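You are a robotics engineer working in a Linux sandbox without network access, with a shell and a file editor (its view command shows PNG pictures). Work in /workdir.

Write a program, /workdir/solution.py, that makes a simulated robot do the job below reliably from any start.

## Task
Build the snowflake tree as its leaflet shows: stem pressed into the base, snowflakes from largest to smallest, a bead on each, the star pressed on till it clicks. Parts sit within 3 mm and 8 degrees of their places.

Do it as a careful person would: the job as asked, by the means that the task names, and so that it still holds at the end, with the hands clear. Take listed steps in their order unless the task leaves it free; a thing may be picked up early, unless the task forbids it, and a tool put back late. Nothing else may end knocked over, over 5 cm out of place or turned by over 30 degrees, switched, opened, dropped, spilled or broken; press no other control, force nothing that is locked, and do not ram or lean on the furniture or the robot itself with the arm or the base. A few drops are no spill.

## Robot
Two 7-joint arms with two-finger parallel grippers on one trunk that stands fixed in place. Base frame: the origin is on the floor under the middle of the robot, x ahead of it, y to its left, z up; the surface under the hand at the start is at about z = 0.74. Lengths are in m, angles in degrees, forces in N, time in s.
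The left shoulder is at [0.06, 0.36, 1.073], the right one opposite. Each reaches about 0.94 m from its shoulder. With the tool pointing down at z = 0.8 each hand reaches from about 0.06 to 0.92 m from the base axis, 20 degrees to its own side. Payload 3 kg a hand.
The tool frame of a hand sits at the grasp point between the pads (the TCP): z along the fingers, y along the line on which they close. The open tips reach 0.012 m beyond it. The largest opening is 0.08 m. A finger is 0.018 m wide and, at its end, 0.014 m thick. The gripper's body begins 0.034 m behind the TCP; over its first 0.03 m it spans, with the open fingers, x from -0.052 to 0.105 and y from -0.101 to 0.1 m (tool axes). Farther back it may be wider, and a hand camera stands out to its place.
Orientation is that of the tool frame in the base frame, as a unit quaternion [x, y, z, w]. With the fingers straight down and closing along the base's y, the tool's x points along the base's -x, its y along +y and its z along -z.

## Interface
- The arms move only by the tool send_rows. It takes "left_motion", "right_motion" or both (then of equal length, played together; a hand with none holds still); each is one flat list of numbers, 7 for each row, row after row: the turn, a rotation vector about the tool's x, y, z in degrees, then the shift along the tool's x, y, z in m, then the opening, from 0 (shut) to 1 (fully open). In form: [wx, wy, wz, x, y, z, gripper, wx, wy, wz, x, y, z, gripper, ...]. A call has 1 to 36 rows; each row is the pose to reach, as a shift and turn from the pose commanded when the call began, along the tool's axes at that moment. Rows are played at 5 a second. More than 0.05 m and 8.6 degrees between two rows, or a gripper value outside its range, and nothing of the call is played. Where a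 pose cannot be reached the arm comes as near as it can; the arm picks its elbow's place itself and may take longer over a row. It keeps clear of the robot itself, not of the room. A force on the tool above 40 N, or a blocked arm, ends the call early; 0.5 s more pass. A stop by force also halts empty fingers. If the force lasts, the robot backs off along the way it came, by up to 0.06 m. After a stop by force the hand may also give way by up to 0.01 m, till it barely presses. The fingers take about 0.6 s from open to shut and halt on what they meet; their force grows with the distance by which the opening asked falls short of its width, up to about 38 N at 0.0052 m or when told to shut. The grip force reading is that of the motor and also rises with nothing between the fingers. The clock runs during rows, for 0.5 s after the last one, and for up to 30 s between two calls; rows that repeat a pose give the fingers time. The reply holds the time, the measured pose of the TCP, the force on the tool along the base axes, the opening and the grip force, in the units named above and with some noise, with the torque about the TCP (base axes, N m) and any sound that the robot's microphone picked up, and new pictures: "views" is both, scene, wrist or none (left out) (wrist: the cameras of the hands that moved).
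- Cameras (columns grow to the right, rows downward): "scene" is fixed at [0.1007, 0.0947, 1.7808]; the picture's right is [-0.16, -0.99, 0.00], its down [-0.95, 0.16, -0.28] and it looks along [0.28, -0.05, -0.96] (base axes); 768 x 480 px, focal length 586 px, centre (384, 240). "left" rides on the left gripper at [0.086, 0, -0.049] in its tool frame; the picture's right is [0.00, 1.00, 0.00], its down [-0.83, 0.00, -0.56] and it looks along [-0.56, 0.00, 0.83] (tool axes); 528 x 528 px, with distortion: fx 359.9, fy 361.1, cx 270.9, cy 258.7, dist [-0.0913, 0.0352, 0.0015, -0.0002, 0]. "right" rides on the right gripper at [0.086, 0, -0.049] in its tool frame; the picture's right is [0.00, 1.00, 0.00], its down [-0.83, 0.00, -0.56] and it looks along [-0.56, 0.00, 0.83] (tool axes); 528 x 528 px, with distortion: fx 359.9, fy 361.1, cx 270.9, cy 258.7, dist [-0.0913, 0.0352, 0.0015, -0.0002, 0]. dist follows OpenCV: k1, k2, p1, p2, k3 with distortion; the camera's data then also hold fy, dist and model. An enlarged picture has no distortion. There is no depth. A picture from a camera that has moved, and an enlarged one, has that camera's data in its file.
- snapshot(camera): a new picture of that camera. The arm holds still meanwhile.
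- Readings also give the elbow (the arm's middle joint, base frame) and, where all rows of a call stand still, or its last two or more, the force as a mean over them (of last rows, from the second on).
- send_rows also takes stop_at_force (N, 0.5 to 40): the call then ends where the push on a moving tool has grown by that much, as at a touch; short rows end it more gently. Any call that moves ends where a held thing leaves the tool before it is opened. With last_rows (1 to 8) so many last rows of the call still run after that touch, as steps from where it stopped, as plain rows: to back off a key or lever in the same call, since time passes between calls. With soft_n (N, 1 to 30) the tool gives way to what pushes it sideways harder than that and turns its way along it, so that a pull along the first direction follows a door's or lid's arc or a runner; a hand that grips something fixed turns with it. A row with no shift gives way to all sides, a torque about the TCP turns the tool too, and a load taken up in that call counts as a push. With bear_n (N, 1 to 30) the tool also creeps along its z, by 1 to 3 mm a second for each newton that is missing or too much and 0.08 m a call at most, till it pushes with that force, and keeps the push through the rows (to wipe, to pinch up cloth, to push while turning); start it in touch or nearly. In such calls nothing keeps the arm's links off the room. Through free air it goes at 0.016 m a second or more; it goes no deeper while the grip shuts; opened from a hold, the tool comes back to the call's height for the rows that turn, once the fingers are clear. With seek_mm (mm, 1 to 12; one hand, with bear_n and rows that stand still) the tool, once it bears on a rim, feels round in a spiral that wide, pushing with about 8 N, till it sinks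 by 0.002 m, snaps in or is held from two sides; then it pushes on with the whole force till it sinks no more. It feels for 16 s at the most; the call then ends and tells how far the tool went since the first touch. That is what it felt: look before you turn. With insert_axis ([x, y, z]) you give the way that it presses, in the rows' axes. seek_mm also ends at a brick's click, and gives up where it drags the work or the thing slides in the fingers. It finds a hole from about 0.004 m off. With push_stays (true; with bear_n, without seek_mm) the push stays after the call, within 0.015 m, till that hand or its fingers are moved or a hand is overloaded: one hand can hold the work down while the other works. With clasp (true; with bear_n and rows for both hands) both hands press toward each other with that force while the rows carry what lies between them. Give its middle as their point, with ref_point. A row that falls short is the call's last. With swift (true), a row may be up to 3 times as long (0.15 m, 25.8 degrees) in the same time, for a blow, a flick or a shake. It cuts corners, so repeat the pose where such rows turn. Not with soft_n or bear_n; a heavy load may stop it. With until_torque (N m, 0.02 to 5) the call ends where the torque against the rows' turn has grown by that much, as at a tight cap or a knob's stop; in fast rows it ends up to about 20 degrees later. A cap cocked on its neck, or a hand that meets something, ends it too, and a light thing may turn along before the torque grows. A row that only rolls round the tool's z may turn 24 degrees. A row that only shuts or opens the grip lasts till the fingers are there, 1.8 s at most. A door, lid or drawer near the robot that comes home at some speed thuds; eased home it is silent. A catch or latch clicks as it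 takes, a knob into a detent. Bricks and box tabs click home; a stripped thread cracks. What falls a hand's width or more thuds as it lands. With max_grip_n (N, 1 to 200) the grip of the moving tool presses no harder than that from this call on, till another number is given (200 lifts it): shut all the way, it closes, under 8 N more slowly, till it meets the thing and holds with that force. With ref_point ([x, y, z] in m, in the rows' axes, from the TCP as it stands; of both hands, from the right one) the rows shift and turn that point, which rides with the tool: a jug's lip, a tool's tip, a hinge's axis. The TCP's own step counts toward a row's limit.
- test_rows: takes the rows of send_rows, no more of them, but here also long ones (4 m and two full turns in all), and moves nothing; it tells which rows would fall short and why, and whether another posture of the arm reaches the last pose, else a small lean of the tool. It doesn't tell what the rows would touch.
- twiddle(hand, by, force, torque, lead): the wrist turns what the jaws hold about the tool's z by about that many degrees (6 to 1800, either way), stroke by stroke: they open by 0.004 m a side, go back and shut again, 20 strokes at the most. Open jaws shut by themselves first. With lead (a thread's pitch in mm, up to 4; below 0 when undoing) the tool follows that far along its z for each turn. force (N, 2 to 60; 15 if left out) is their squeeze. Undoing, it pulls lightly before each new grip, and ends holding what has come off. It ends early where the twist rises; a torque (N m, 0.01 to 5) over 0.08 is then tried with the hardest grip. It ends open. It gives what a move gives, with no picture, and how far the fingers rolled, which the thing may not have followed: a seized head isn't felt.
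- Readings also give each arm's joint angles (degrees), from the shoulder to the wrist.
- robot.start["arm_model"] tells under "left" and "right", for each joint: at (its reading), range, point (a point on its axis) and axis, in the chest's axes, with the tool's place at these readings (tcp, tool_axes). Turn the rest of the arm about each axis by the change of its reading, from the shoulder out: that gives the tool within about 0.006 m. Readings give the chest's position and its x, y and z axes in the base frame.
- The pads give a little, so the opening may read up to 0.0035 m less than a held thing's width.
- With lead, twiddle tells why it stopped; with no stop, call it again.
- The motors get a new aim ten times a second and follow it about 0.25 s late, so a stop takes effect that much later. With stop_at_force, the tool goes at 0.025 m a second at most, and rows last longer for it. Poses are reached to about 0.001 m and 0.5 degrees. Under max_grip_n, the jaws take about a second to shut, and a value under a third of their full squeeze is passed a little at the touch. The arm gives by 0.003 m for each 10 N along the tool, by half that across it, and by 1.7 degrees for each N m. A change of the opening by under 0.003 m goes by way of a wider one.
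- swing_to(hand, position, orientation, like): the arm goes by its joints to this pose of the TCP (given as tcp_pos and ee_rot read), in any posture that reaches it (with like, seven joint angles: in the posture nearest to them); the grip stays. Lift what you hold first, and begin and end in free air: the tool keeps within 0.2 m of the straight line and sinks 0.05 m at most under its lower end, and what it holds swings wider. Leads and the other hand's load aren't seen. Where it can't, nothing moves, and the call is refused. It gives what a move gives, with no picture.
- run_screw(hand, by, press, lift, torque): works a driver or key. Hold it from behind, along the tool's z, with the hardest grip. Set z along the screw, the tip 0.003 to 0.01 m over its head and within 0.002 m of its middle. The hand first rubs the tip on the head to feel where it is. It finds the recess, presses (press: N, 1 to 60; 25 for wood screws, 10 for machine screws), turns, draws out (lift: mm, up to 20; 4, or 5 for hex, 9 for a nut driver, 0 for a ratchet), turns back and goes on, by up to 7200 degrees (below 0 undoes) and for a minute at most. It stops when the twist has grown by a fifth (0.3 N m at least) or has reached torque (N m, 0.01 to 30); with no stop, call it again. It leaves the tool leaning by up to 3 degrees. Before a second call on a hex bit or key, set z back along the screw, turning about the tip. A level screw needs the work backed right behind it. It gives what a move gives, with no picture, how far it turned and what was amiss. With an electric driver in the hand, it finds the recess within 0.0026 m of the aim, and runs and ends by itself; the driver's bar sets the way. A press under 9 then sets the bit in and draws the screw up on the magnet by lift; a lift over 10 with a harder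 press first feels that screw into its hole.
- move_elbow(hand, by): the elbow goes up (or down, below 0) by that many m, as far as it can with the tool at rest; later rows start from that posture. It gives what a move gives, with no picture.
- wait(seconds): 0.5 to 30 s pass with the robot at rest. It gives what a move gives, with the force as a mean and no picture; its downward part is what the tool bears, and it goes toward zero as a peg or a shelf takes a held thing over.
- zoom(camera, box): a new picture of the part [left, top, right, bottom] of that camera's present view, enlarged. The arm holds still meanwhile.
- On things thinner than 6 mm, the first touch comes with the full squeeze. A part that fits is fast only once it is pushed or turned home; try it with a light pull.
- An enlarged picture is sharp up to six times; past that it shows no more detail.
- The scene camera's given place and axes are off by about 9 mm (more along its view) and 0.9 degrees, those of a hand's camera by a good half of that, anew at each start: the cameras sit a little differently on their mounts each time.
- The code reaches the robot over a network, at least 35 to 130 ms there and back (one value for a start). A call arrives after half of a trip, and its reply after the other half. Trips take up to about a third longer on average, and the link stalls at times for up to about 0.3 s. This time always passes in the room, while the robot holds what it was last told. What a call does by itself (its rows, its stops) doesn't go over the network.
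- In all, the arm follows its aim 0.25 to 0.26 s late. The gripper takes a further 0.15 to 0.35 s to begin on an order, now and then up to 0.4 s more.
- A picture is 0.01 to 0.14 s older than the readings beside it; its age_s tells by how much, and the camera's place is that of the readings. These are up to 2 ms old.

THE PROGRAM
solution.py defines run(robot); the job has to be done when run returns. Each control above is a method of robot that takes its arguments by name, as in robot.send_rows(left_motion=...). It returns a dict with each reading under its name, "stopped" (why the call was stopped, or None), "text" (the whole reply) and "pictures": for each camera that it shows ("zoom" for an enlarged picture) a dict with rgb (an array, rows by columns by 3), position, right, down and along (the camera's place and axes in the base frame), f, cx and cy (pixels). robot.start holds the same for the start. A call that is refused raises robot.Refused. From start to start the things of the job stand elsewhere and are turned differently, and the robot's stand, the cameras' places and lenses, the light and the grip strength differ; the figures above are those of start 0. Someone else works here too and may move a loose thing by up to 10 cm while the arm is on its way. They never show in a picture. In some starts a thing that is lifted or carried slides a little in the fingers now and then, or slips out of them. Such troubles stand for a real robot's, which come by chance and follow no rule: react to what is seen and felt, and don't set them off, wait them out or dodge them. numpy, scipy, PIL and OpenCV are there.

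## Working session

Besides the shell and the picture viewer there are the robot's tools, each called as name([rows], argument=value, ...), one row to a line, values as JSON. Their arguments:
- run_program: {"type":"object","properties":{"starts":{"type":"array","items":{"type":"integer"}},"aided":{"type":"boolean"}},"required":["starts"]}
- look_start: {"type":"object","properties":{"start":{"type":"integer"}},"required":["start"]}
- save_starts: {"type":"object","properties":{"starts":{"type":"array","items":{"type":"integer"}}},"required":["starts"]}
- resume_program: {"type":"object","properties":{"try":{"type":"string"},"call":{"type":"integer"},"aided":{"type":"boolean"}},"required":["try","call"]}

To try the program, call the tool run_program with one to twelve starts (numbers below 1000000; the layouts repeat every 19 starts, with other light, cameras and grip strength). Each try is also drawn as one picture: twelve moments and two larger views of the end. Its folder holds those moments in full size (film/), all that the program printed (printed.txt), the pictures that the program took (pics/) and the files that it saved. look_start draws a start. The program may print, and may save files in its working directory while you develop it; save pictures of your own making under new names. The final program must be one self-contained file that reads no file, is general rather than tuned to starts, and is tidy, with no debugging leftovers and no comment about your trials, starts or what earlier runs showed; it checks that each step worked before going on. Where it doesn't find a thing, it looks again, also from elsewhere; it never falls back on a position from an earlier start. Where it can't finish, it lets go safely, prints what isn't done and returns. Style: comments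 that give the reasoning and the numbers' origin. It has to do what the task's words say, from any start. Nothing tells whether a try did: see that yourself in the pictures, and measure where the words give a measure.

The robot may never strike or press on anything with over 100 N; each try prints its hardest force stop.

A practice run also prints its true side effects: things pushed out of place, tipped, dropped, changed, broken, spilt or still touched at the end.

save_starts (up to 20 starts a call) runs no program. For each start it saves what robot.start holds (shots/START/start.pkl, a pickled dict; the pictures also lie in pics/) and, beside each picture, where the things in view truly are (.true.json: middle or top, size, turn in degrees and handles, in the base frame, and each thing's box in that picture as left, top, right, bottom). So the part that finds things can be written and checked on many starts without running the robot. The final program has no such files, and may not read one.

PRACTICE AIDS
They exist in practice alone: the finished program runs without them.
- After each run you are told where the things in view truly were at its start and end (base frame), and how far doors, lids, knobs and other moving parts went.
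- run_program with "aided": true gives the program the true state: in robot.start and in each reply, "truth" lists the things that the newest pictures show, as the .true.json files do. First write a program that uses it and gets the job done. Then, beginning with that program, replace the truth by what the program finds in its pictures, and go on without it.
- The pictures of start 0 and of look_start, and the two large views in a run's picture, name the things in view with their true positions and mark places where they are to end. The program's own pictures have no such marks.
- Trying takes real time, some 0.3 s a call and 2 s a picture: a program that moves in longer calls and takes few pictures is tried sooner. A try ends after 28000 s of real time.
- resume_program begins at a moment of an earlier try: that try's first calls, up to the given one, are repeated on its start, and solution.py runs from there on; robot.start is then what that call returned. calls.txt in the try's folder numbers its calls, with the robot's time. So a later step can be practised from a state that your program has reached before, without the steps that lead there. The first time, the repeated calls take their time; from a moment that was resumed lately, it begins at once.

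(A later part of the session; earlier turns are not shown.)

```bash
cd /workdir; cat dev/p3_shapes.py
```

```text
# ------------------------------------------------------------------ the parts' shapes, and fitting them to pictures
# Sizes were measured in enlarged pictures of the kit. A part's z axis is the one that ends along the stem.

def ring(radius, height, sides=24):
    angles = np.arange(sides) * 2 * np.pi / sides
    return np.column_stack([radius * np.cos(angles), radius * np.sin(angles), np.full(sides, height)])


def lathed(*profile):
    """Corners of the convex round body with these (radius, height) pairs, given in mm."""
    return np.vstack([ring(radius / 1000, height / 1000) for radius, height in profile])


def plate(corners, thickness):
    return np.array([[x, y, z] for x, y in corners for z in (-thickness / 2, thickness / 2)])


def box(*spans):
    """Corners of the box with these spans along x, y and z, given in mm."""
    return np.array(list(itertools.product(*spans))) / 1000


class Shape:
    """A part as a union of convex pieces.

    step: it looks the same after a turn of so many degrees about z (0: round); flips: also upside down.
    hole: the radius and height of a dark opening in its top.
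    """

    def __init__(self, kind, colour, pieces, step=0, flips=False, hole=None):
        self.kind, self.colour, self.pieces, self.step, self.flips, self.hole = kind, colour, pieces, step, flips, hole
        self.corners = np.vstack(pieces)
        self.radius = np.linalg.norm(self.corners[:, :2], axis=1).max()
        self.bottom, self.top = self.corners[:, 2].min(), self.corners[:, 2].max()

    def upright(self, place):
        """The same placing, with z turned upward if the shape cannot tell."""
        return place @ pose(turn_about("x", 180)) if self.flips and place[2, 2] < 0 else place

    def like(self, before, place):
        """The same placing, but turned about z as it was before if the shape is round."""
        return place if self.step else pose(turn_between(before[:3, 2], place[:3, 2]) @ before[:3, :3], place[:3, 3])


def flake_shape(colour, radius):
    """Six arms, each a bar with a diamond at its end and two branches, on a hub. One tip lies along x."""
    bar = max(0.085, 0.003 / radius)
    arm = [[(0, bar), (0.8, bar), (0.8, -bar), (0, -bar)],
           [(1, 0), (0.82, 0.145), (0.66, 0), (0.82, -0.145)],
           [(0.37, 0), (0.495, 0.24), (0.655, 0.295), (0.64, 0.14), (0.56, 0)],
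           [(0.37, 0), (0.495, -0.24), (0.655, -0.295), (0.64, -0.14), (0.56, 0)]]
    pieces = [plate(np.array(corners) * radius, 0.004) @ turn_about("z", angle).T
              for corners in arm for angle in range(0, 360, 60)]
    return Shape("flake", colour, pieces + [lathed((12.2, -2), (12.2, 2))], step=60, flips=True)


def star_shape():
    """Five points in the x-z plane, on a socket that opens downward. The origin is the star's middle."""
    kite = np.array([(0, 0), (-0.0073, 0.010), (0, 0.026), (0.0073, 0.010)])
    upward = plate(kite, 0.0105) @ turn_about("x", 90).T
    return Shape("star", "gold", [upward @ turn_about("y", angle).T for angle in range(0, 360, 72)]
                 + [lathed((6.5, -36), (6.5, -10))], step=180)


def bare_stem(lowest):
    """The stem from that height up."""
    return Shape("stem", "wood", [lathed((3.5, 1000 * lowest), (3.5, 165), (1.3, 170))])


FLAKES = [flake_shape(("green", "white")[level % 2], 0.057 - 0.005 * level) for level in range(7)]
# A bead is a ball of 21 mm, cut flat to 15 mm.
BEAD = Shape("bead", "red", [lathed(*((np.sqrt(10.5 ** 2 - z ** 2), z) for z in np.linspace(-7.5, 7.5, 7)))],
             flips=True, hole=(0.00475, 0.0075))
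BASE = Shape("base", "white", [lathed((50, -22), (50, -3), (47, 0))], hole=(0.004, 0.0))
# The stem's origin is the shoulder under its collar; the pin below it goes into the base.
STEM = Shape("stem", "wood", bare_stem(-0.015).pieces + [lathed((12, 0), (11, 24))])
# The collar is as brown as the mat, but stands out while it is held over the white base.
STEM_OVER_BASE = [(bare_stem(0.024), np.eye(4)), (Shape("stem", "tinted", STEM.pieces[1:]), np.eye(4))]
STAR = star_shape()
MAT = Shape("mat", "mat", [plate(itertools.product(*np.outer(MAT_SIZE, (-0.5, 0.5))), MAT_THICKNESS)
                           - UP * MAT_THICKNESS / 2])
# Shares of an outline that lie on edges. A part in plain view gives 0.6 to 0.95; one that is half hidden or
# lies over its own colour gives about half of that; a place without it next to nothing.
FAINT_FIT, GOOD_FIT, PLAIN_FIT = 0.2, 0.45, 0.8


def cover(mask, pieces, place, view):
    """Fill in the mask where convex pieces show in the view. Returns each one's outline, as corners and as pixels."""
    hulls = []
    for piece in pieces:
        pixels = np.clip(view.project(apply(place, piece)), -1e5, 1e5)
        order = cv2.convexHull(pixels.astype(np.float32), returnPoints=False).ravel()
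        cv2.fillConvexPoly(mask, np.round(pixels[order] * 16).astype(np.int32), 1, shift=4)
        hulls.append((piece[order], pixels[order]))
    return hulls


def outline(shape, place, view):
    """Points (in the part's frame) along the shape's outline in the view, with outward normals in the picture."""
    mask = np.zeros_like(view.hidden)
    hulls = cover(mask, shape.pieces, place, view)
    starts, pixels = (np.vstack([hull[i] for hull in hulls]) for i in (0, 1))
    spans, runs = (np.vstack([np.roll(hull[i], -1, axis=0) - hull[i] for hull in hulls]) for i in (0, 1))
    lengths = np.minimum(np.linalg.norm(runs, axis=1), 2000)
    stations = np.linspace(0, lengths.sum(), int(np.clip(lengths.sum() / 2, 40, 900)), endpoint=False)
    edge = np.minimum(np.searchsorted(np.cumsum(lengths), stations, "right"), len(lengths) - 1)
    points = starts[edge] + spans[edge] * (1 - (np.cumsum(lengths)[edge] - stations) / (lengths[edge] + 1e-9))[:, None]
    normals = unit(runs[edge])[:, ::-1] * [1, -1]
    outside = sample(mask, view.project(apply(place, points)) + 2 * normals, cv2.INTER_NEAREST) == 0
    return points[outside], normals[outside]


def rim(radius, height, place, view):
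    """The same for a circle round the part's axis."""
    points = ring(radius, height, int(np.clip(3 * radius * view.pixels_per_metre(place[:3, 3]), 28, 300)))
    pixels = view.project(apply(place, points))
    normals = unit(np.roll(pixels, -1, axis=0) - np.roll(pixels, 1, axis=0))[:, ::-1] * [1, -1]
    return points, normals * np.sign(np.sum(normals * (pixels - pixels.mean(axis=0))))


def contours(shape, place, view):
    """The lines that the shape should show: their points and normals, and the image that has an edge there."""
    points, normals = outline(shape, place, view)
    facing = unit(view.eye - place[:3, 3]) @ place[:3, 2]
    if shape.hole is None:
        return [(points, normals, view.score(shape.colour))]
    radius, height = shape.hole[0], shape.hole[1] * np.sign(facing)
    if shape is BEAD and view.pixels_per_metre(place[:3, 3]) > 4000 and abs(facing) > 0.2:
        # From near by, a bead's glossy end mirrors things of any colour; but both its rims are plain to see.
        ball = abs(points[:, 2] - height) > 0.001
        return [(points[ball], normals[ball], view.score(shape.colour)),
                (*rim(radius, height, place, view), view.logs), (*rim(0.00735, height, place, view), view.logs)]
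    # A hole is darker than its rim. Seen edge-on it is no guide, and counts as not found.
    return [(points, normals, view.score(shape.colour)),
            (*rim(radius, height, place, view), -view.light * (abs(facing) > 0.2))]


def nearest_edges(image, pixels, normals, reach, width):
    """How far along each normal the image falls off, within `reach` pixels and over `width`, and whether it does.

    In an image of several channels, any change counts as a fall.
    """
    step = max(reach / 12, 0.4)
    span = max(2, round(width / step))
    stations = (np.arange(25 + span) - 12 - span / 2) * step
    profiles = sample(image, pixels[:, None] + normals[:, None] * stations[:, None])
    falls, steps = profiles[:, :-span] - profiles[:, span:], -np.diff(profiles, axis=1)
    if image.ndim == 3:
        falls, steps = np.tanh(2 * np.linalg.norm(falls, axis=-1)), np.linalg.norm(steps, axis=-1)
    best = np.argmax(falls * (1 - 0.5 * np.linspace(-1, 1, 25) ** 2), axis=1)
    window = best[:, None] + np.arange(span)
    steps = np.maximum(np.take_along_axis(steps, window, axis=1), 1e-6)
    return (steps * (stations[window] + step / 2)).sum(axis=1) / steps.sum(axis=1), falls[range(len(best)), best] > 0.3


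def fit_once(group, guess, views, doubt, pivot, reach):
    """Move a rigid group of shapes, each with its seat in the group, till their outlines lie on the pictures' edges.

    doubt: how far it may be from the guess, in degrees about and in mm along the axes of `pivot`.
    Returns the placing and the share of the outline in view that lies on an edge; none counts if the
    outline does not hold the shape's colour.
    """
    relative = np.linalg.inv(pivot) @ guess
    doubt = np.concatenate([np.radians(doubt[:3]), np.array(doubt[3:]) / 1000, [0.7]])
    values = np.zeros(7)  # the last is how many pixels blur and colour thresholds swell an outline

    def placed(trial):
        return pivot @ pose(turn_by(trial[:3]), trial[3:6]) @ relative

    def misses(trial):
        place = placed(trial)
        return np.concatenate([np.sum((view.project(apply(place, points)) - edges) * normals, axis=1) + swell * trial[6]
                               for view, points, normals, edges, swell in matches])

    for window in np.geomspace(reach, 0.001, 7 + (group[0][0] is BEAD)):
        matches, weights, hits, inside, whole = [], [], [], [], 0
        for view, (shape, seat) in itertools.product(views, group):
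            place = placed(values) @ seat
            scale = view.pixels_per_metre(apply(place, shape.corners.mean(axis=0)))
            for (points, normals, image), swell in zip(contours(shape, place, view), (1, 0, 0)):
                pixels = view.project(apply(place, points))
                shown = view.shows(pixels)
                whole += len(shown)
                # A bead's two rims, 2.6 mm apart, would be mixed up till its outline has placed it.
                if shown.sum() < 8 or (image.ndim == 3 and window > 0.002):
                    continue
                points, pixels, normals = points[shown], pixels[shown], normals[shown]
                # An edge is about three pixels wide, or 0.4 mm where a shadow softens it.
                offsets, found = nearest_edges(image, pixels, normals, window * scale, max(3, 0.0004 * scale))
                matches.append((view, apply(seat, points), normals, pixels + normals * offsets[:, None], swell))
                strays = offsets - swell * values[6]
                # Errors along an outline go together, so a whole outline counts as 25 measurements.
                weight = 25 / len(shown) / max(1.0, 0.0003 * scale) ** 2
                weights.append(found * weight / (1 + (strays / max(1.2, 0.6 * window * scale)) ** 2) ** 2)
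                hits.append(found & (abs(strays) < max(1.2, (0.0004 if shape is BEAD else 0.0007) * scale)))
                if swell:
                    inside.append(sample(image, pixels - normals * max(1.5, 0.0015 * scale)))
        if not inside or sum(map(len, hits)) < 0.05 * whole:
            return guess, 0.0
        values = improve(misses, values, np.concatenate(weights), np.zeros(7), doubt)
    return placed(values), float(np.concatenate(hits).mean() * ramp(np.concatenate(inside).mean(), 0.2, 0.4))


def alone(shape):
    return [(shape, np.eye(4))]


def fit(group, guess, views, doubt, turns=(), pivot=None, reach=0.005):
    """The best fit from the guess and from these turns of it (degrees about the pivot's axes, likeliest first).

    The pivot is by default the base's axes at the group's origin.
    """
    pivot = pose(place=guess[:3, 3]) if pivot is None else pivot
    best = guess, 0.0
    for turn in [(0, 0, 0), *turns]:
        start = pivot @ pose(turn_by(np.radians(turn))) @ np.linalg.inv(pivot) @ guess
        place, quality = fit_once(group, start, views, doubt, pivot, reach)
        if quality > best[1] + 0.04:
            best = place, quality
        if best[1] > PLAIN_FIT:
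            break
    return best


def tilts(*angles):
    """Turns by these angles about six level axes."""
    return [towards(way) * angle for angle in angles for way in range(0, 360, 60)]
```

```bash
cd /workdir; cat dev/p4_world.py
```

```text
# ------------------------------------------------------------------ the table and what is on it
# Maps have one cell for each 2 mm square of the table in reach; rows run along x and columns along y.

CELL = 0.002
MAP_CORNER = np.array([0.0, -0.8])
MAP_SHAPE = (650, 800)
CELL_PLACES = np.stack(np.indices(MAP_SHAPE), axis=-1) * CELL + MAP_CORNER


def cell_of(points):
    cells = np.round((np.asarray(points)[..., :2] - MAP_CORNER) / CELL).astype(int)
    return tuple(np.moveaxis(np.clip(cells, 0, np.array(MAP_SHAPE) - 1), -1, 0))


def within(point, radius):
    return np.linalg.norm(CELL_PLACES - point[:2], axis=-1) < radius


def widened(heights, by):
    return cv2.dilate(heights, disc(round(by / CELL)))


def stamp(heights, shape, place, corner=MAP_CORNER):
    """Raise the map to the top of each of the shape's pieces."""
    for piece in shape.pieces:
        points = apply(place, piece)
        cells = (points[:, :2] - corner) / CELL
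        first = np.maximum(cells.min(axis=0).astype(int), 0)
        window = heights[tuple(map(slice, first, np.maximum(cells.max(axis=0).astype(int) + 2, first)))]
        if window.size:
            hull = cv2.convexHull(np.round((cells - first)[:, ::-1] * 16).astype(np.int32))
            mask = cv2.fillConvexPoly(np.zeros(window.shape, np.uint8), hull, 1, shift=4)
            np.maximum(window, mask * points[:, 2].max(), out=window)


WHOLE_MAP = np.s_[0:MAP_SHAPE[0], 0:MAP_SHAPE[1]]


def window_round(area, margin):
    """The part of the map that holds this area and so many cells around it."""
    return tuple(slice(max(cells.min() - margin, 0), cells.max() + margin) for cells in np.nonzero(area))


def from_above(view, colour, height, window=WHOLE_MAP):
    """The view's score for that colour on the level plane at that height, and where it shows that plane."""
    places, frame = CELL_PLACES[window], view.frame
    camera = np.array([[view.focal[0], 0, view.centre[0]], [0, view.focal[1], view.centre[1]], [0, 0, 1]])
    plane = np.column_stack([[0, CELL, 0], [CELL, 0, 0], np.append(places[0, 0], height) - frame[:3, 3]])
    shown = (view.hidden == 0).astype(np.float32)
    layers = cv2.warpPerspective(cv2.merge([view.score(colour) * shown, shown]), camera @ frame[:3, :3].T @ plane,
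                                 places.shape[1::-1], flags=cv2.INTER_LINEAR | cv2.WARP_INVERSE_MAP)
    return np.moveaxis(layers, -1, 0)


def agreement(views, colour, height, window=WHOLE_MAP):
    """Mean score over the views that show a cell: high only where the colour really lies at that height."""
    score, shown = sum(from_above(view, colour, height, window) for view in views)
    return score / np.maximum(shown, 1)


def find_mat(views, height):
    """The mat's middle and turn as a pose, or None if the views do not show all of it."""
    mask = cv2.morphologyEx((agreement(views, "mat", height) > 0.5).astype(np.uint8), cv2.MORPH_OPEN, disc(3))
    points = CELL_PLACES[largest_patch(mask > 0)]
    if len(points) * CELL ** 2 < 0.5 * MAT_SIZE.prod():
        return None
    middle, sides, turn = cv2.minAreaRect(points.astype(np.float32))
    turn = wrapped(turn + (90 if sides[0] > sides[1] else 0), 180)
    return pose(turn_about("z", turn), [*middle, height]) if abs(np.sort(sides) - MAT_SIZE).max() < 0.06 else None


def find_leaflet(taken, area):
    """The middle of the leaflet's foot as a pose, x to the rear: the best straight edge of its width. Or None."""
    half = round(LEAFLET_WIDTH / 2 / CELL) + 12
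    window = window_round(area, half)
    offsets = (np.stack(np.indices((2 * half + 1,) * 2), axis=-1) - half) * CELL
    best, foot = 0.5, None  # a clean edge gives 1
    for turn in np.arange(-35, 35, 0.5):
        behind, along = np.moveaxis(offsets @ turn_about("z", turn)[:2, :2], -1, 0)
        inside = (abs(behind - 0.01) < 0.01) & (abs(along) < LEAFLET_WIDTH / 2)
        around = (abs(behind) < 0.02) & (abs(along) < LEAFLET_WIDTH / 2 + 0.02) & ~inside
        match = cv2.filter2D(taken[window], cv2.CV_32F, inside / inside.sum() - around / around.sum()) * area[window]
        if match.max() > best:
            spot = CELL_PLACES[window].reshape(-1, 2)[np.argmax(match)]
            best, foot = match.max(), pose(turn_about("z", turn), [*spot, 0])
    return foot


def map_ground(views, mat):
    """Heights of the table, the mat and what stands beside it."""
    table = mat[2, 3] - MAT_THICKNESS
    ahead, aside = np.moveaxis((CELL_PLACES - mat[:2, 3]) @ mat[:2, :2], -1, 0)
    off_mat = np.maximum(abs(ahead) - MAT_SIZE[0] / 2, abs(aside) - MAT_SIZE[1] / 2)
    # A cell that any view shows as bare table has nothing on it. Of the others, the leaflets and the printer
    # are grey or white. Before the mat there is only the table's edge.
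    bare = functools.reduce(np.maximum, (from_above(view, "table", table)[0] for view in views)) > 0.5
    taken = ~bare & (agreement(views, "white", table) > 0.3) & (off_mat > 0.003) & (ahead > -MAT_SIZE[0] / 2)
    taken = cv2.morphologyEx(taken.astype(np.uint8), cv2.MORPH_OPEN, disc(2))
    taken = cv2.morphologyEx(taken, cv2.MORPH_CLOSE, disc(4))
    foot = find_leaflet(taken, (ahead > 0) & (off_mat < 0.2) & (abs(aside) < MAT_SIZE[1] / 2))
    # The printer stands beside the mat; what is behind it may be as tall as a leaflet.
    tall = (ahead > MAT_SIZE[0] / 2 + 0.1) | (abs(aside) < MAT_SIZE[1] / 2)
    rise = cv2.morphologyEx(taken, cv2.MORPH_OPEN, disc(7)) * np.where(tall, LEAFLET_HEIGHT, CLUTTER_HEIGHT)
    if foot is not None:  # it is some 6 mm thick, and hides the table behind it and a wedge at each side
        behind, along = np.moveaxis((CELL_PLACES - foot[:2, 3]) @ foot[:2, :2], -1, 0)
        beside = abs(along) - LEAFLET_WIDTH / 2
        rise[(behind > -0.02) & (beside < 0.02 + 2 * behind) & (beside < 0.1)] = 0
        sheet = (behind > -0.001) & (beside < 0.003)
        rise[sheet] = np.minimum(0.006 + behind[sheet] * np.tan(np.radians(60)), LEAFLET_HEIGHT)
    # The mat is mapped 1 mm small: beads lean on its edge, and a finger may graze that.
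    return (table + np.maximum(rise, (off_mat < -0.001) * MAT_THICKNESS)).astype(np.float32)


def rests(shape):
    """The ways a part can lie: its turn, its origin's height over the ground, and heights at which it shows.

    The kit holds flakes on 12 mm posts and the stem in a 16 mm block. A lying stem rests on collar and tip.
    """
    level = np.eye(3)
    return {
        "flake": [(level, 0.014, [0.016], range(0, 60, 10)), (level, 0.002, [0.004], range(0, 60, 10))],
        "bead": [(level, 0.0075, [0.004], [0])],
        "base": [(level, 0.022, [0.022], [0])],
        "stem": [(level, 0.016, [0.06, 0.09, 0.12, 0.15], [0]),
                 (turn_about("y", 93.5), 0.012, [0.007], range(0, 360, 6))],
        "star": [(level, 0.036, [0.03, 0.045], range(0, 180, 15)),
                 (turn_about("x", 90), 0.006, [0.008], range(0, 360, 15))],
    }[shape.kind]


def sightings(shape, views, world, area, count, support=0.0):
    """The `count` likeliest placings of a shape in an area of the map, from matching its plan to the colours.

    support: the height over the mat of what it lies on.
    """
    half = round(np.linalg.norm(shape.corners, axis=1).max() / CELL) + 6
    window = window_round(area, half)
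    found = []
    for turn, lift, levels, yaws in rests(shape):
        evidence = np.mean([agreement(views, shape.colour, world.mat[2, 3] + support + level, window)
                            for level in levels], axis=0)
        if shape is BEAD:  # the round corners of the other job's red card would pass for beads
            card = cv2.morphologyEx((evidence > 0.5).astype(np.uint8), cv2.MORPH_OPEN, disc(10))
            evidence *= cv2.dilate(card, disc(15)) == 0
        matches = []
        for yaw in yaws:
            plan = np.zeros((2 * half + 1,) * 2, np.float32)
            stamp(plan, shape, pose(turn_about("z", yaw) @ turn, UP * lift), np.full(2, -half * CELL))
            inside = plan > max(min(levels) - 0.005, 0)
            around = (cv2.dilate(inside.astype(np.uint8), disc(4)) > 0) & ~inside
            matches.append(cv2.filter2D(evidence, -1, inside / inside.sum() - around / around.sum()))
        best = np.max(matches, axis=0) * area[window]
        for row, column in np.argwhere((best > 0.15) & (best == cv2.dilate(best, disc(6)))):
            spot = CELL_PLACES[window][row, column]
            yaw = yaws[np.argmax([match[row, column] for match in matches])]
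            found.append((best[row, column],
                          pose(turn_about("z", yaw) @ turn, [*spot, world.level_at(spot) + support + lift])))
    return [place for _, place in sorted(found, key=lambda entry: -entry[0])[:count]]


def find_all(shape, views, world, area, wanted, support=0.0):
    """Up to `wanted` separate placings of the shape that fit the views well, best first."""
    # A bead's plan says nothing about its axis; other parts may be propped up on something.
    turns = tilts(45, 90) if shape is BEAD else tilts(15) if support else ()
    fits = []
    for seed in sightings(shape, views, world, area, wanted + 3, support):
        showing = [view for view in views if view.shows(view.project(seed[:3, 3]))]
        fits.append(fit(alone(shape), seed, showing, [20, 20, 20, 5, 5, 6], turns))
        if wanted == 1 and fits[-1][1] > PLAIN_FIT:
            break
    places = []
    for place, quality in sorted(fits, key=lambda entry: -entry[1]):
        if (quality > GOOD_FIT and area[cell_of(place[:3, 3])]
                and all(difference(place, other)[0] > 0.015 for other in places)):
            places.append(world.rested(shape, shape.upright(place)))
    return places[:wanted]


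class Part:
    """A loose part and where it was last seen."""

    def __init__(self, name, shape, place):
        self.name, self.shape, self.place = name, shape, place


class World:
    """What is known of the table: the ground, the loose parts and the tree so far."""

    def __init__(self):
        self.mat = None
        self.ground = np.full(MAP_SHAPE, TABLE_GUESS + LEAFLET_HEIGHT, np.float32)  # till it is mapped
        self.fixtures = np.zeros(MAP_SHAPE, np.float32)  # the posts and blocks that hold the parts
        self.loose = []
        self.tree = None  # the top of the base's hole, turned as the mat is
        self.sway = np.zeros(3)  # how far the stem's tip is off the upright: it has a degree of play in the base
        self.built = []  # shapes on the tree, each with its seat in the tree's frame

    @property
    def swayed_tree(self):
        return pose(turn_between(UP, unit(UP * STEM.top + self.sway)) @ self.tree[:3, :3], self.tree[:3, 3])

    def on_mat(self, points, margin=0.0):
        local = (np.asarray(points)[..., :2] - self.mat[:2, 3]) @ self.mat[:2, :2]
        return np.all(abs(local) < MAT_SIZE / 2 + margin, axis=-1)

    def level_at(self, point):
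        return self.mat[2, 3] - (0.0 if self.on_mat(point) else MAT_THICKNESS)

    def rested(self, shape, place):
        """The placing made exact where it is within the fit's error of lying flat on its support."""
        for turn, lift, _, _ in rests(shape):
            up = place[:3, :3] @ turn.T @ UP
            height = self.level_at(place[:3, 3]) + lift
            if angle_between(up, UP) < (11 if shape is BEAD else 4) and abs(place[2, 3] - height) < 0.003:
                return pose(turn_between(up, UP) @ place[:3, :3], [*place[:2, 3], height])
        return place

    def note_fixture(self, part):
        """A part that stands clear of the ground stands on something that will stay there."""
        sizes = {"flake": (0.011, 0.020), "stem": (0.026, 0.016), "star": (0.004, 0.014)}  # radius and height
        if part.shape.kind in sizes and part.place[2, 3] > self.mat[2, 3] + 0.012:
            radius, top = sizes[part.shape.kind]
            self.fixtures[within(part.place[:3, 3], radius)] = self.mat[2, 3] + top

    def heights(self, without=None, built=None):
        """The height map, less one loose part, with the tree as built so far or as given."""
        heights = np.maximum(self.ground, self.fixtures)
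        for part in self.loose:
            if part is not without:
                stamp(heights, part.shape, part.place)
        for shape, seat in self.built if built is None else built:
            stamp(heights, shape, self.swayed_tree @ seat)
        return heights
```

```bash
cd /workdir; cat dev/p5_arm.py dev/p6_plan.py
```

```text
# ------------------------------------------------------------------ the arms
# The hand's measures are in mm in the tool frame, from the robot's description and from side views.

PAD_MIDDLE = 0.003  # beyond the TCP
FULL_OPENING = 0.08
TOUCH = 3  # N; the force readings scatter by 1 N
UPPER_ARM, FOREARM, WRIST_OFFSET, WRIST_HEIGHT = 0.327, 0.393, 0.088, 0.207  # from start["arm_model"]
HAND_BOXES = [
    box((-21, 21), (-103, 103), (-75, -34)),  # palm
    box((-32, 32), (-105, 105), (-108, -75)),  # back of the hand
    box((-53, -21), (-18, 18), (-86, -44)),  # box on the side away from the camera
    apply(pose(turn_about("y", -34), [0.086, 0, -0.049]), box((-12, 12), (-13, 13), (-26, -2))),  # camera
    apply(pose(turn_about("y", -21), [0.026, 0, -0.089]), box((0, 62), (-5, 5), (-10, 0))),  # its rod
]


class Mishap(Exception):
    """A step did not work; it can be done over after a new look."""


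class GiveUp(Exception):
    """The job cannot go on."""


class Load:
    """What is in the fingers: its shape, its placing in the tool frame, its width, and where the hand took it."""

    def __init__(self, shape, placing, gap, taken_at):
        self.shape, self.placing, self.gap, self.taken_at = shape, placing, gap, taken_at

    @property
    def held_point(self):
        """The point of the part's axis that is nearest to the middle of the pads, in the tool frame."""
        return apply(self.placing, apply(np.linalg.inv(self.placing), UP * PAD_MIDDLE) * UP)


def finger_pieces(gap):
    """Pad, slanting link and root of both fingers, as convex pieces with eight corners."""
    link = np.array([(x, y, z) for x in (-10, 10) for pair in (((16, -24), (7, -5)), ((26, -24), (14, -5)))
                     for y, z in pair]) / 1000
    one = [box((-9, 9), (0, 14), (-5.5, 12)), link, box((-10.5, 10.5), (11, 26), (-34, -22))]
    return [(piece + [0, gap / 2, 0]) * [1, side, 1] for piece in one for side in (1, -1)]


def skin(corners, spacing):
    """Points on the faces of a piece with eight corners."""
    cube = corners.reshape(2, 2, 2, 3)
    counts = [int(np.linalg.norm(np.diff(cube, axis=axis), axis=-1).max() / spacing) + 2 for axis in range(3)]
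    shares = np.array(list(itertools.product(*(np.linspace(0, 1, count) for count in counts))))
    shares = shares[np.any((shares == 0) | (shares == 1), axis=1)]
    return np.einsum("ni,nj,nk,ijkc->nc", *(np.column_stack([1 - share, share]) for share in shares.T), cube)


def tube(low, high, radius):
    """Points on a tube along z, close enough together that the stem cannot pass between them."""
    return np.vstack([ring(radius, height, int(radius * 750)) for height in np.arange(low, high, 0.008)])


@functools.lru_cache(maxsize=None)
def finger_skin(gap_mm):
    return np.vstack([skin(piece, 0.003) for piece in finger_pieces(gap_mm / 1000)])


def heading_of(hand):
    """Where the hand's camera would point if the hand were stood upright."""
    return bearing(turn_between(hand[:3, 2], -UP) @ hand[:3, 0])


class Arm:
    """One arm: its readings, its camera, a rough model of its posture, and its moves."""

    def __init__(self, robot, side, readings):
        self.robot, self.side, self.readings = robot, side, readings
        self.sign = 1 if side == "left" else -1
        self.lens = Lens()
        self.opening = self.gap
        self.load = None
        self.clicked = False
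        self.mount = np.linalg.inv(self.hand) @ View(robot.start["pictures"][side], self.lens).given
        model = robot.start["arm_model"][side]
        chest = pose(np.array(readings["chest axes"]).T, readings["chest position"])
        self.shoulder = apply(chest, model["point"][1])
        # The hand's turn against the wrist's offset with the last joint in the middle of its range.
        offset = np.subtract(model["point"][6], model["point"][5]) @ np.array(model["tool_axes"]).T
        sense = np.sign(np.dot(model["axis"][6], model["tool_axes"][2]))
        self.middle_roll = -bearing(offset) + sense * (np.mean(model["range"][6]) - model["at"][6])
        # The wrist has a handle that points along that offset in the same middle position.
        handle = apply(pose(turn_about("z", -self.middle_roll)), box((30, 92), (-24, 24), (-150, -108)))
        self.body = np.vstack([skin(piece, 0.006) for piece in HAND_BOXES + [handle]]
                              + [tube(-0.25, -0.108, 0.046)])
        self.forearm = tube(-0.05, 0.25, 0.12) * [0.5, 1, 1]  # twice as wide as it is high

    @property
    def hand(self):
        return pose(Rotation.from_quat(self.readings[self.side + "_ee_rot"]).as_matrix(),
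                    self.readings[self.side + "_tcp_pos"])

    @property
    def gap(self):
        return self.readings[self.side + "_finger_gap"]

    def posture(self, hand):
        """The arm with its elbow up: wrist frame (z up the forearm), stretch, roll from mid range and wrist bend."""
        tool = hand[:3, 2]
        above = hand[:3, 3] - WRIST_HEIGHT * tool
        offset = unit((above - self.shoulder) * [1, 1, 0])
        level = cross(UP, offset)
        for _ in range(3):
            wrist = above - WRIST_OFFSET * offset
            stretch = np.linalg.norm(wrist - self.shoulder)
            cosine = (stretch ** 2 + FOREARM ** 2 - UPPER_ARM ** 2) / (2 * stretch * FOREARM)
            # The forearm's axis dips 12 degrees under the line from elbow to wrist.
            slope = np.arcsin((wrist - self.shoulder)[2] / stretch) - np.arccos(np.clip(cosine, -1, 1)) - np.radians(12)
            forearm = unit((wrist - self.shoulder) * [1, 1, 0]) * np.cos(slope) + UP * np.sin(slope)
            # The wrist's hinge lies across forearm and tool; where these are nearly in line it stays level.
            hinge = cross(forearm, tool)
            hinge = unit(hinge * np.sign(unit(hinge) @ level + 0.3) + 0.1 * level)
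            offset = unit(cross(tool, hinge))
        roll = wrapped(-bearing(offset @ hand[:3, :3]) - self.middle_roll)
        bend = np.degrees(np.arctan2(forearm @ offset, forearm @ tool))
        frame = pose(np.column_stack([cross(forearm, hinge), hinge, -forearm]), wrist)
        return frame, stretch, roll, bend

    def strain(self, hand):
        """0 for an easy pose, some units near a limit of the arm, infinite beyond it.

        The arm is straight at 0.72, rolls 164 degrees each way and bends back by 33 at the wrist.
        """
        _, stretch, roll, bend = self.posture(hand)
        if not (0.2 < stretch < 0.713 and abs(roll) < 152 and bend > -22):
            return np.inf
        return 4 * (ramp(stretch, 0.66, 0.713) + ramp(abs(roll), 110, 152) + ramp(bend, 20, -22))

    def rise_needed(self, hand, heights, gap, load=()):
        """How far the hand has to go up (or may go down) for it, the forearm and these tool points to clear the map."""
        points = np.vstack([apply(hand, np.vstack([self.body, finger_skin(round(gap * 1000)), *load])),
                            apply(self.posture(hand)[0], self.forearm)])
        return float(np.max(heights[cell_of(points)] - points[:, 2]))

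    def glide(self, start, end, step, angle=6):
        """Poses after `start` up to `end`, so far apart at most, turning the way that the last joint allows."""
        headings = np.array([heading_of(start), heading_of(end)])
        sweep = bearing(end[:3, 3] - self.shoulder) - bearing(start[:3, 3] - self.shoulder)
        expected = sweep - (self.posture(end)[2] - self.posture(start)[2])
        swing = expected + wrapped(headings[1] - headings[0] - expected)
        first, last = (turn_about("z", -heading) @ hand[:3, :3] for heading, hand in zip(headings, (start, end)))
        tilt = Rotation.from_matrix(last @ first.T).as_rotvec()
        shift = end[:3, 3] - start[:3, 3]
        count = int(max(np.linalg.norm(shift) / step, (abs(swing) + np.degrees(np.linalg.norm(tilt))) / angle)) + 1
        return [pose(turn_about("z", headings[0] + swing * share) @ turn_by(tilt * share) @ first,
                     start[:3, 3] + shift * share) for share in np.arange(1, count + 1) / count]

    def rows(self, poses):
        """Rows from the measured pose. The robot adds them to its commanded pose, which works off the arm's sag."""
        steps = np.linalg.inv(self.hand) @ np.array(poses)
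        rows = np.column_stack([Rotation.from_matrix(steps[:, :3, :3]).as_rotvec(degrees=True), steps[:, :3, 3],
                                np.full(len(steps), min(self.opening / FULL_OPENING, 1.0))])
        return {self.side + "_motion": rows.ravel().tolist()}

    def reaches(self, *poses):
        """The robot's own verdict on going through these poses."""
        path = [self.hand]
        for end in poses:
            path += self.glide(path[-1], end, 1.0, 60)
        return "fall short" not in self.robot.test_rows(**self.rows(path[1:]))["text"]

    def send(self, poses, **options):
        """Play the poses. Returns why the arm stopped short, or None; raises Mishap if the load is lost."""
        for first in range(0, len(poses), 20):  # 20 rows stay under half a turn from where their call began
            shift, turn = difference(self.hand, poses[first])
            if shift > 0.049 or turn > 8.5:
                return "it fell behind"
            reply = self.robot.send_rows(**self.rows(poses[first:first + 20]), **options)
            self.readings.update(reply)
            self.clicked |= bool(re.search(r"heard:.*(snap|click)", reply["text"]))
            if self.load and (reply["stopped"] or self.gap < self.load.gap - 0.002):
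                self.readings.update(self.robot.wait(seconds=1))  # empty fingers take a second to shut
                self.load.gap = self.gap
                if self.gap < 0.002:
                    self.load = None
                    raise Mishap("it slipped out of the fingers")
            if reply["stopped"]:
                return reply["stopped"]
        return None

    def line(self, end, step=0.02, **options):
        """A straight move in rows of this length. The last row is repeated for the arm to come to rest."""
        return self.send(self.glide(self.hand, end, step) + [end], **options)

    def feel_to(self, end, step):
        """A straight move that ends at a touch; one that is not felt again at a second go was only noise."""
        return self.line(end, step, stop_at_force=TOUCH) and self.line(end, step, stop_at_force=TOUCH)

    def settle(self, end, near=0.001):
        """Go there and work off what the joints' friction leaves, which is up to 2 mm."""
        for _ in range(3):
            if np.any(np.array(difference(self.hand, end)) > (near, 0.7)):
                self.line(end)

    def raise_elbow(self):
        """The elbow creeps sideways from move to move, and the posture model holds only while it is up."""
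        sideways = unit(cross(UP, self.posture(self.hand)[0][:3, 3] - self.shoulder))
        if abs(sideways @ (self.readings[self.side + "_elbow"] - self.shoulder)) > 0.05:
            self.readings.update(self.robot.move_elbow(hand=self.side, by=0.3))

    def unwind(self):
        """Under an upright upper arm the first and third joints wind up against each other; undo that in free air."""
        angles = self.side + "_joint angles"
        if abs(self.readings[angles][0]) > 70 and not self.load:
            with contextlib.suppress(self.robot.Refused):
                self.readings.update(self.robot.swing_to(
                    hand=self.side, position=self.readings[self.side + "_tcp_pos"],
                    orientation=self.readings[self.side + "_ee_rot"], like=self.robot.start[angles]))

    def travel(self, end, heights):
        """Go to a pose as low as 25 mm of room under and around arm and load allow, and straight down at the end."""
        self.raise_elbow()
        path = [self.hand] + self.glide(self.hand, end, 0.015, 3.5)
        room = widened(heights, 0.025)
        load = [apply(self.load.placing, self.load.shape.corners)] if self.load else []
        levels = np.array([hand[2, 3] + max(0.0, self.rise_needed(hand, room, self.gap, load) + 0.025) for hand in path])
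        # One hill without dips, begun a step early and ended a step late.
        levels = np.minimum(np.maximum.accumulate(levels), np.maximum.accumulate(levels[::-1])[::-1])
        over = [shifted(hand, UP * (level - hand[2, 3])) for hand, level in zip(path, ndimage.maximum_filter1d(levels, 3))]
        across = [hand for before, after in zip(over, over[1:]) for hand in self.glide(before, after, 0.02)]
        # The arm cuts corners unless their pose is repeated.
        stopped = self.send(self.glide(path[0], over[0], 0.03) + [over[0]] + across[1::2] + [over[-1]] * 2
                            + self.glide(over[-1], end, 0.025) + [end])
        if stopped or difference(self.hand, end)[0] > 0.012:
            raise Mishap(f"the {self.side} hand did not get to where it was sent ({stopped})")

    def set_fingers(self, opening, force=None):
        self.opening, self.load = opening, None
        self.send([self.hand] * 2, **({"max_grip_n": force} if force else {}))

    def look(self, points=None):
        """A picture of the whole view, or enlarged as far as still shows these points."""
        picture = self.robot.start["pictures"][self.side]
        size = len(picture["rgb"])
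        half = size / 2
        if points is not None:
            local = apply(np.linalg.inv(self.hand @ self.mount @ self.lens.seat), points)
            pixels = local[:, :2] / np.maximum(local[:, 2:], 0.005) * picture["f"] + [picture["cx"], picture["cy"]]
            low, high = np.clip([pixels.min(axis=0), pixels.max(axis=0)], 0, size)
            half = max((high - low).max() / 2 + 20, size / 8)
        if half < 0.4 * size:
            middle = np.clip((low + high) / 2, half, size - half)
            reply = self.robot.zoom(camera=self.side, box=np.round([*(middle - half), *(middle + half)]).tolist())
        else:
            reply = self.robot.snapshot(camera=self.side)
        self.readings.update(reply)
        view = View(reply["pictures"]["zoom" if half < 0.4 * size else self.side], self.lens)
        self.hide_in(view)
        return view

    def hide_in(self, view, pieces=()):
        """Mark the fingers, and these pieces of the hand, as hiding what lies behind them in the view."""
        mask = np.zeros_like(view.hidden)
        cover(mask, finger_pieces(self.gap) + list(pieces), self.hand, view)
        view.hidden |= cv2.dilate(mask, disc(round(self.lens.doubt * view.pixels_per_metre(self.hand[:3, 3])) + 2))


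# ------------------------------------------------------------------ choosing grips

SLACK = 0.010  # the fingers open this much wider than the part
TIP_ROOM = 0.003  # kept between the hand and what is under it: the errors of the map and of the arm
QUIET_FALL = 0.075  # a part may slide this far down the stem without a thud

Plan = collections.namedtuple("Plan", "cost part arm hand width end fall")


def grips(shape, place):
    """Ways to hold the part: the pose of the pads' middle, the point held, its width, and a cost for awkwardness."""
    if shape.kind == "flake":
        # The pads meet the outer corners of two neighbouring diamonds and stay outside the branches, which
        # end at 0.42 of the radius. The hub then lies clear of the palm and in plain view of the camera.
        # Only a hand that is turned round and leans outward can reach a flake that is low on the stem.
        for notch, (way, lean, cost) in itertools.product(range(30, 360, 60), ((180, 0, 0), (180, 15, 3), (0, -30, 20))):
            pads = place @ pose(hand_turn(notch + way, lean), towards(notch) * (0.5 * shape.radius + 0.009) + UP * 0.003)
            yield pads, pads[:3, 3], 1.08 * shape.radius, cost
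        return
    # Where along its axis it is held, and how wide it is there. A standing stem's tip stays 16 mm short of the
    # palm; a lying one is clear of the mat nearer its collar. A lying star is taken by its side points.
    lying = abs(place[2, 2]) < 0.5
    along, width = {"bead": (0.0, 0.021), "stem": (0.09 if lying else 0.149, 0.007),
                    "star": (0.008, 0.0495) if lying else (0.0, 0.012)}[shape.kind]
    if shape is STAR and not lying:
        headings = [(bearing(place[:3, 0]) + way, 0) for way in (0, 180)]
    elif abs(place[2, 2]) > 0.97:
        headings = [(way, 0) for way in range(0, 360, 15)]
    else:  # the pads have to close across the axis; a bead is round enough to allow for a little less
        headings = [(bearing(place[:3, 2]) + way + skew, abs(skew) / 5)
                    for way in (0, 180) for skew in (range(-15, 16, 5) if shape is BEAD else (0,))]
    # Off the pads' middle, the fingers fit beside the mat's edge or the leaflet's foot.
    leans, asides = (0, 8, -8, 17, -15, 30, -30, 40), (0, -3, 3, -5, 5)
    for (heading, cost), lean, aside in itertools.product(headings, leans, asides):
        held = apply(place, UP * along)
        pads = pose(hand_turn(heading, lean), held + towards(heading) * aside / 1000)
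        yield pads, held, width, cost + abs(lean) / 12 + aside ** 2 / 6


class Room:
    """A height map with the margin that a hand needs at rest (2 mm), and with those that it would like to have."""

    def __init__(self, heights):
        self.tight = widened(heights, 0.002)
        self.easy = [widened(heights, margin) for margin in (0.004, 0.012)]


class Target:
    """Where a part is to go, the map of what it meets there, and how far from there it may be let go.

    tips: by which angles about the line between the pads it may be tipped when it is let go.
    """

    def __init__(self, seat, heights, most_fall, tips=(0,)):
        self.seat, self.room, self.most_fall, self.tips = seat, Room(heights), most_fall, tips

    def best_hand(self, arm, shape, placing, width, coming_from, cost_per_degree=0.017):
        """The cheapest hand pose that seats a part so held: (cost, pose, how far above it the hand has to stop)."""
        options = []
        spins, flips = range(0, 360, shape.step or 15), (0, 180) if shape.flips else (0,)
        for spin, flip, tip in itertools.product(spins, flips, self.tips):
            tipped = pose(turn_about("y", tip) @ placing[:3, :3], placing[:3, 3])
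            hand = self.seat @ pose(turn_about("z", spin) @ turn_about("x", flip)) @ np.linalg.inv(tipped)
            if hand[2, 2] < 0.1:
                strain = max(arm.strain(hand), arm.strain(shifted(hand, UP * (self.most_fall + 0.035))))
                options.append((strain + angle_between(hand[:3, 2], -UP) / 12 + abs(tip) / 6
                                + cost_per_degree * difference(hand, coming_from)[1], hand))
        best = np.inf, None, None
        for cost, hand in sorted(options, key=lambda option: option[0]):
            if cost >= best[0]:
                break
            fall = max(0.0, arm.rise_needed(hand, self.room.tight, width + SLACK) + TIP_ROOM)
            # A falling flake may turn by some degrees.
            cost += (100 if shape.step else 20) * fall + 12 * ramp(fall, QUIET_FALL, QUIET_FALL + 0.015)
            if fall <= self.most_fall and cost < best[0]:
                best = cost, hand, fall
        return best


def plans(arms, part, heights, target, failed=()):
    """Ways to pick the part up and bring it to the target, cheapest first.

    The cost adds up the arm's strain, the hand's lean, its nearness to other things, the part's fall, and
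    how many of the failed plans had much the same grip.
    """
    room = Room(heights)
    found, ends = [], {}
    for (pads, held, width, cost), arm in itertools.product(sorted(grips(part.shape, part.place), key=lambda grip: grip[3]), arms):
        bound = found[0].cost if len(found) >= 4 else np.inf
        if cost > bound:
            break
        hand = pads @ pose(place=-UP * PAD_MIDDLE)
        cost += arm.strain(hand) + 15 * max(0.0, -arm.sign * hand[1, 3])  # each hand is best on its own side
        cost += 5 * sum(plan.arm is arm and np.all(np.less(difference(plan.hand, hand), (0.015, 25))) for plan in failed)
        if hand[2, 2] > -0.7 or cost >= bound:
            continue
        rise = max(0.0, arm.rise_needed(hand, room.tight, width + SLACK) + TIP_ROOM)
        hand = shifted(hand, UP * rise)
        across, _, along = (held - hand[:3, 3]) @ hand[:3, :3]
        if abs(across) > 0.006 or along > 0.0115:  # the part would be at the pads' very edge
            continue
        cost += 200 * rise + 8 * ramp(along, 0.0085, 0.0115)
        cost += sum(4 * ramp(arm.rise_needed(hand, easy, width + SLACK), 0, 0.01) for easy in room.easy)
        placing = np.linalg.inv(hand) @ part.place
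        key = arm, *np.round(placing[:3, 2:].ravel(), 3)  # grips that differ by a turn about the part's axis end alike
        if key not in ends:
            ends[key] = target.best_hand(arm, part.shape, placing, width, hand)
        more, end, fall = ends[key]
        if end is not None:
            found = sorted(found + [Plan(cost + more, part, arm, hand, width, end, fall)], key=lambda plan: plan.cost)
    return found
```

```bash
cd /workdir; cat dev/p7_scout.py
```

```text
# ------------------------------------------------------------------ looking

# Each hand's views for calibration and survey: aim from the mat's middle (y toward the hand's side), distance,
# heading and lean. Steep and slanting views from opposite sides tell the mat's height from the camera's
# seat; no heading is along the grid, whose thin lines drop out along rows of pixels.
SURVEY = [((0.0, 0.14), 0.40, 200, 25), ((0.0, 0.16), 0.44, 240, -5), ((0.03, 0.16), 0.44, 155, -5),
          ((0.0, 0.08), 0.44, 110, -5), ((0.0, 0.20), 0.38, 65, 34), ((0.02, 0.10), 0.37, 20, 34)]


def framing(shape, place):
    """Points that an enlarged picture has to hold to show the part with a margin."""
    return apply(place, shape.corners * 1.15)


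class Scout:
    """Both arms and what they know of the table. One arm works at a time, and the other is parked."""

    def __init__(self, robot):
        readings = dict(robot.start)
        self.arms = [Arm(robot, side, readings) for side in ("left", "right")]
        self.world = World()
        self.parked = set()
        self.unfound = []  # names and shapes of the parts whose place is not known

    def other(self, arm):
        return self.arms[arm is self.arms[0]]

    def viewpoint(self, arm, aim, distance, heading, lean):
        """The hand pose that has `aim` in the middle of the picture, moved toward easy reach if need be."""
        hand = pose(hand_turn(heading, lean))
        camera = hand @ arm.mount
        hand = shifted(hand, aim - distance * camera[:3, 2] - camera[:3, 3])
        easy = unit((arm.shoulder + [0.45, 0, 0] - hand[:3, 3]) * [1, 1, 0])
        return min((shifted(hand, easy * moved) for moved in np.arange(0, 0.25, 0.02)),
                   key=lambda moved: max(arm.strain(moved), 5))

    def view_from(self, arm, aim, distance, heading, lean):
        """A list of the one view taken from there, or an empty one if the hand cannot get there."""
        hand = self.viewpoint(arm, aim, distance, heading, lean)
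        if self.world.mat is not None:
            hand = shifted(hand, UP * max(0.0, arm.rise_needed(hand, widened(self.world.heights(), 0.02), arm.gap) + 0.03))
        if arm.strain(hand) > 5 or not self.reaches(arm, hand):
            return []
        self.go(arm, hand)
        return [arm.look()]

    def park(self, arm):
        """Out of the other hand's way, with the camera looking at the tree's top from the side."""
        if arm not in self.parked:
            aim = np.array([0.6, 0, 0.95]) if self.world.tree is None else self.world.tree[:3, 3] + UP * 0.15
            sight = aim - (arm.shoulder + [0.33, 0.15 * arm.sign, 0.02])
            lean = angle_between(unit(sight), -UP) - 34  # the camera looks 34 degrees off the fingers
            arm.travel(self.viewpoint(arm, aim, np.linalg.norm(sight), bearing(-sight), -lean), self.world.heights())
            arm.unwind()
            self.parked.add(arm)

    def reaches(self, arm, *poses):
        self.park(self.other(arm))
        return arm.reaches(*poses)

    def go(self, arm, hand):
        self.park(self.other(arm))
        self.parked.discard(arm)
        arm.travel(hand, self.world.heights())

    def survey(self):
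        """Find the mat, calibrate both cameras on it, map the ground and find the parts."""
        world, views = self.world, []
        height = TABLE_GUESS + MAT_THICKNESS
        for ahead, aside in ((0.58, 0.15), (0.45, 0.3), (0.72, 0.2), (0.6, 0.0)):
            for arm in self.arms:
                for view in self.view_from(arm, np.array([ahead, aside * arm.sign, height]), 0.52, 180, 15):
                    view.learn_cast()
                    views.append(view)
            mat = find_mat(views, height) if views else None
            if mat is not None:
                break
        else:
            raise GiveUp("the mat was not found")
        results = []
        for arm in reversed(self.arms):
            own = []
            for turn in (0, 12):  # a second round, turned a little, if the grid does not fit
                for (ahead, aside), distance, heading, lean in SURVEY:
                    own += self.view_from(arm, apply(mat, [ahead, aside * arm.sign, 0]), distance,
                                          (heading + turn) * arm.sign, lean)
                *result, share = calibrate(own[::-1] if turn else own, arm.lens)
                if share > 0.7:
                    break
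            else:
                raise GiveUp(f"the {arm.side} camera could not be calibrated")
            arm.lens.doubt = 0.0008
            results.append(result)
            views += own
        height, turn = np.mean(results, axis=0)
        mat = pose(turn_about("z", wrapped(turn, 90)), [*mat[:2, 3], height])
        for reach in (0.02, 0.005):  # it was first seen through uncalibrated cameras
            mat = world.mat = fit(alone(MAT), mat, views, [0.01, 0.01, 0.1, 20, 20, 0.01], reach=reach)[0]
        world.ground = map_ground(views, world.mat)
        self.unfound = ([("base", BASE), ("stem", STEM), ("star", STAR)] + [("bead", BEAD)] * 7
                        + [(f"flake {level + 1}", flake) for level, flake in enumerate(FLAKES)])
        self.find_in(views, world.on_mat(CELL_PLACES, 0.15))
        self.sweep()
        if self.unfound:
            raise GiveUp("these were not found: " + ", ".join(name for name, _ in self.unfound))
        for part in world.loose:
            world.note_fixture(part)

    def find_in(self, views, area, support=0.0):
        """Look for the unfound parts in these views, within an area of the map."""
        world = self.world
        for name, shape in dict.fromkeys(self.unfound if views else ()):
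            free = area & (world.ground < world.mat[2, 3] + 0.03)
            for part in world.loose:
                if part.shape.colour == shape.colour:
                    free &= ~within(part.place[:3, 3], 0.015)
            if world.tree is not None:
                free &= ~within(world.tree[:3, 3], 0.012)
            wanted = self.unfound.count((name, shape))
            for place in find_all(shape, views, world, free, wanted, support) if free.any() else ():
                self.unfound.remove((name, shape))
                if shape is BASE:
                    world.tree = pose(world.mat[:3, :3], [*place[:2, 3], world.mat[2, 3] - BASE.bottom])
                    world.built = alone(BASE)
                else:
                    world.loose.append(Part(name, shape, place))

    def look_round(self, spot, distance):
        """Views of a spot from up to four sides, by the nearer empty hand."""
        arm = min(self.arms, key=lambda arm: (arm.load is not None, apart(arm.shoulder, spot)))
        aim = np.array([spot[0], spot[1], self.world.mat[2, 3]])
        return [view for heading, lean in ((230, 10), (160, 10), (90, 15), (30, 34))
                for view in self.view_from(arm, aim, distance, heading * arm.sign, lean)]

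    def search(self, views, area):
        """Look for the unfound parts on the ground, and then on top of other things."""
        self.find_in(views, area)
        world = self.world
        tops = np.where(world.ground < world.mat[2, 3] + 0.03, world.heights() - world.mat[2, 3], 0)
        for support in np.arange(0.015, STEM.top, 0.015):
            that_high = widened((abs(tops - support) < 0.01).astype(np.uint8), 0.02) > 0
            self.find_in(views, area & that_high, support)

    def sweep(self):
        """Look for the unfound parts over the whole mat and the table round it."""
        for ahead, aside in ((0, 0.2), (0, -0.2), (0.15, 0), (-0.12, 0), (0, 0.45), (0, -0.45)):
            if self.unfound:
                spot = apply(self.world.mat, [ahead, aside, 0])
                self.search(self.look_round(spot, 0.40), within(spot, 0.32))

    def find_tree_again(self):
        """The base lies loose, so someone may have moved it, with all that is on it."""
        world = self.world
        top, seat = self.tree_top()[-1]
        area = within(world.tree[:3, 3], 0.13)
        known = world.fixtures.copy()
        world.fixtures[within(world.tree[:3, 3], 0.16)] = world.tree[2, 3] + STEM.top  # it may be anywhere in there
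        try:
            views = self.look_round(world.tree[:3, 3], 0.38)
        finally:
            world.fixtures = known
        support = 0.0 if top is BASE else seat[2, 3] - BASE.bottom - 0.008
        fits = [fit(self.tree_top(), pose(world.tree[:3, :3], [*seed[:2, 3], world.tree[2, 3]]), views,
                    [0.01, 0.01, 3, 5, 5, 0.3]) for seed in sightings(top, views, world, area, 4, support)]
        place, quality = max(fits, key=lambda entry: entry[1], default=(None, 0.0))
        if quality < FAINT_FIT:
            raise Mishap("the tree is not found again")
        world.tree, world.sway = pose(world.tree[:3, :3], [*place[:2, 3], world.tree[2, 3]]), np.zeros(3)

    def inspect(self, arm, part):
        """Refine the part's place from where the hand is; returns how far it was off (m, degrees)."""
        shape, before = part.shape, part.place
        views = [arm.look(framing(shape, before))]
        place, quality = before, 0.0
        if shape is BEAD or abs(place[2, 2]) < 0.9999:
            place, quality = fit(alone(shape), place, views, [8, 8, 8, 5, 5, 1.5],
                                 tilts(20, 45, 70, 90) if shape is BEAD else (), reach=0.008)
            place = self.world.rested(shape, place)
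        if abs(place[2, 2]) > 0.9999:  # one view tells little about height and tilt, but these are then known
            place, quality = fit(alone(shape), place, views, [1, 1, 8, 5, 5, 0.5], reach=0.008)
        if quality < GOOD_FIT:
            raise Mishap("it is not where it was seen")
        part.place = self.world.rested(shape, shape.like(before, place))
        return difference(before, part.place)

    def is_still_there(self, arm, part):
        """A last look with the fingers round the part, where it is shaded and may be half hidden."""
        place, quality = fit(alone(part.shape), part.place, [arm.look(framing(part.shape, part.place))],
                             [1, 1, 3, 2, 2, 0.3])
        return quality > FAINT_FIT and difference(place, part.place)[0] < 0.0035

    def watch(self, arm, points):
        """The parked camera's view of what this arm is doing."""
        view = self.other(arm).look(points)
        arm.hide_in(view, HAND_BOXES)
        return view

    def inspect_load(self, arm, views):
        """Refine how the part lies in the fingers; returns how far it was off (m, degrees)."""
        load, shape = arm.load, arm.load.shape
        guess = arm.hand @ load.placing
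        # It turns most easily about the line between the pads. The trial turns move its far end by 8 mm.
        pivot = pose(arm.hand[:3, :3], guess[:3, 3] if shape is BEAD else apply(arm.hand, UP * PAD_MIDDLE))
        lever = np.linalg.norm(apply(guess, shape.corners) - pivot[:3, 3], axis=1).max()
        step = min(11.0, np.degrees(0.008 / lever))
        turns = [np.multiply(axis, way * step) for axis in ((0, 1, 0), (0, 2, 0), (1, 0, 0), (0, 0, 1), (0, 3, 0))
                 for way in (1, -1)]
        place, quality = fit(STEM_OVER_BASE if shape is STEM else alone(shape), guess, views,
                             [4, 8, 4, 1.5 if shape is BEAD else 2.5, 1, 1.5], turns, pivot, 0.006 if shape is BEAD else 0.008)
        if quality < GOOD_FIT:
            raise Mishap("it cannot be made out in the fingers")
        load.placing = np.linalg.inv(arm.hand) @ shape.like(guess, place)
        for view in views:
            mask = np.zeros_like(view.hidden)
            cover(mask, shape.pieces, place, view)
            view.hidden |= cv2.dilate(mask, disc(3))
        return difference(guess, arm.hand @ load.placing)

    def tree_top(self):
        """What shows of the tree from above: the stem above what is on it, and the base or the last flake."""
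        built = self.world.built
        if len(built) == 1:
            return built
        stem = bare_stem(max([0.024] + [seat[2, 3] + shape.top for shape, seat in built[2:]]))
        return alone(stem) + [[entry for entry in built if entry[0].kind in ("base", "flake")][-1]]

    def inspect_tree(self, views):
        """Refine where the empty base stands, or later how the stem sways. False if the tree is not there."""
        world = self.world
        empty = len(world.built) == 1
        place, quality = fit(self.tree_top(), world.swayed_tree, views,
                             [0.01, 0.01, 0.01, 3, 3, 0.3] if empty else [0.5, 0.5, 0.1, 0.5, 0.5, 0.8])
        if quality < (GOOD_FIT if empty else FAINT_FIT):
            return False
        if empty:
            world.tree[:2, 3] = place[:2, 3]
        else:
            world.sway = (apply(place, UP * STEM.top) - world.tree[:3, 3]) * [1, 1, 0]
        return True
```

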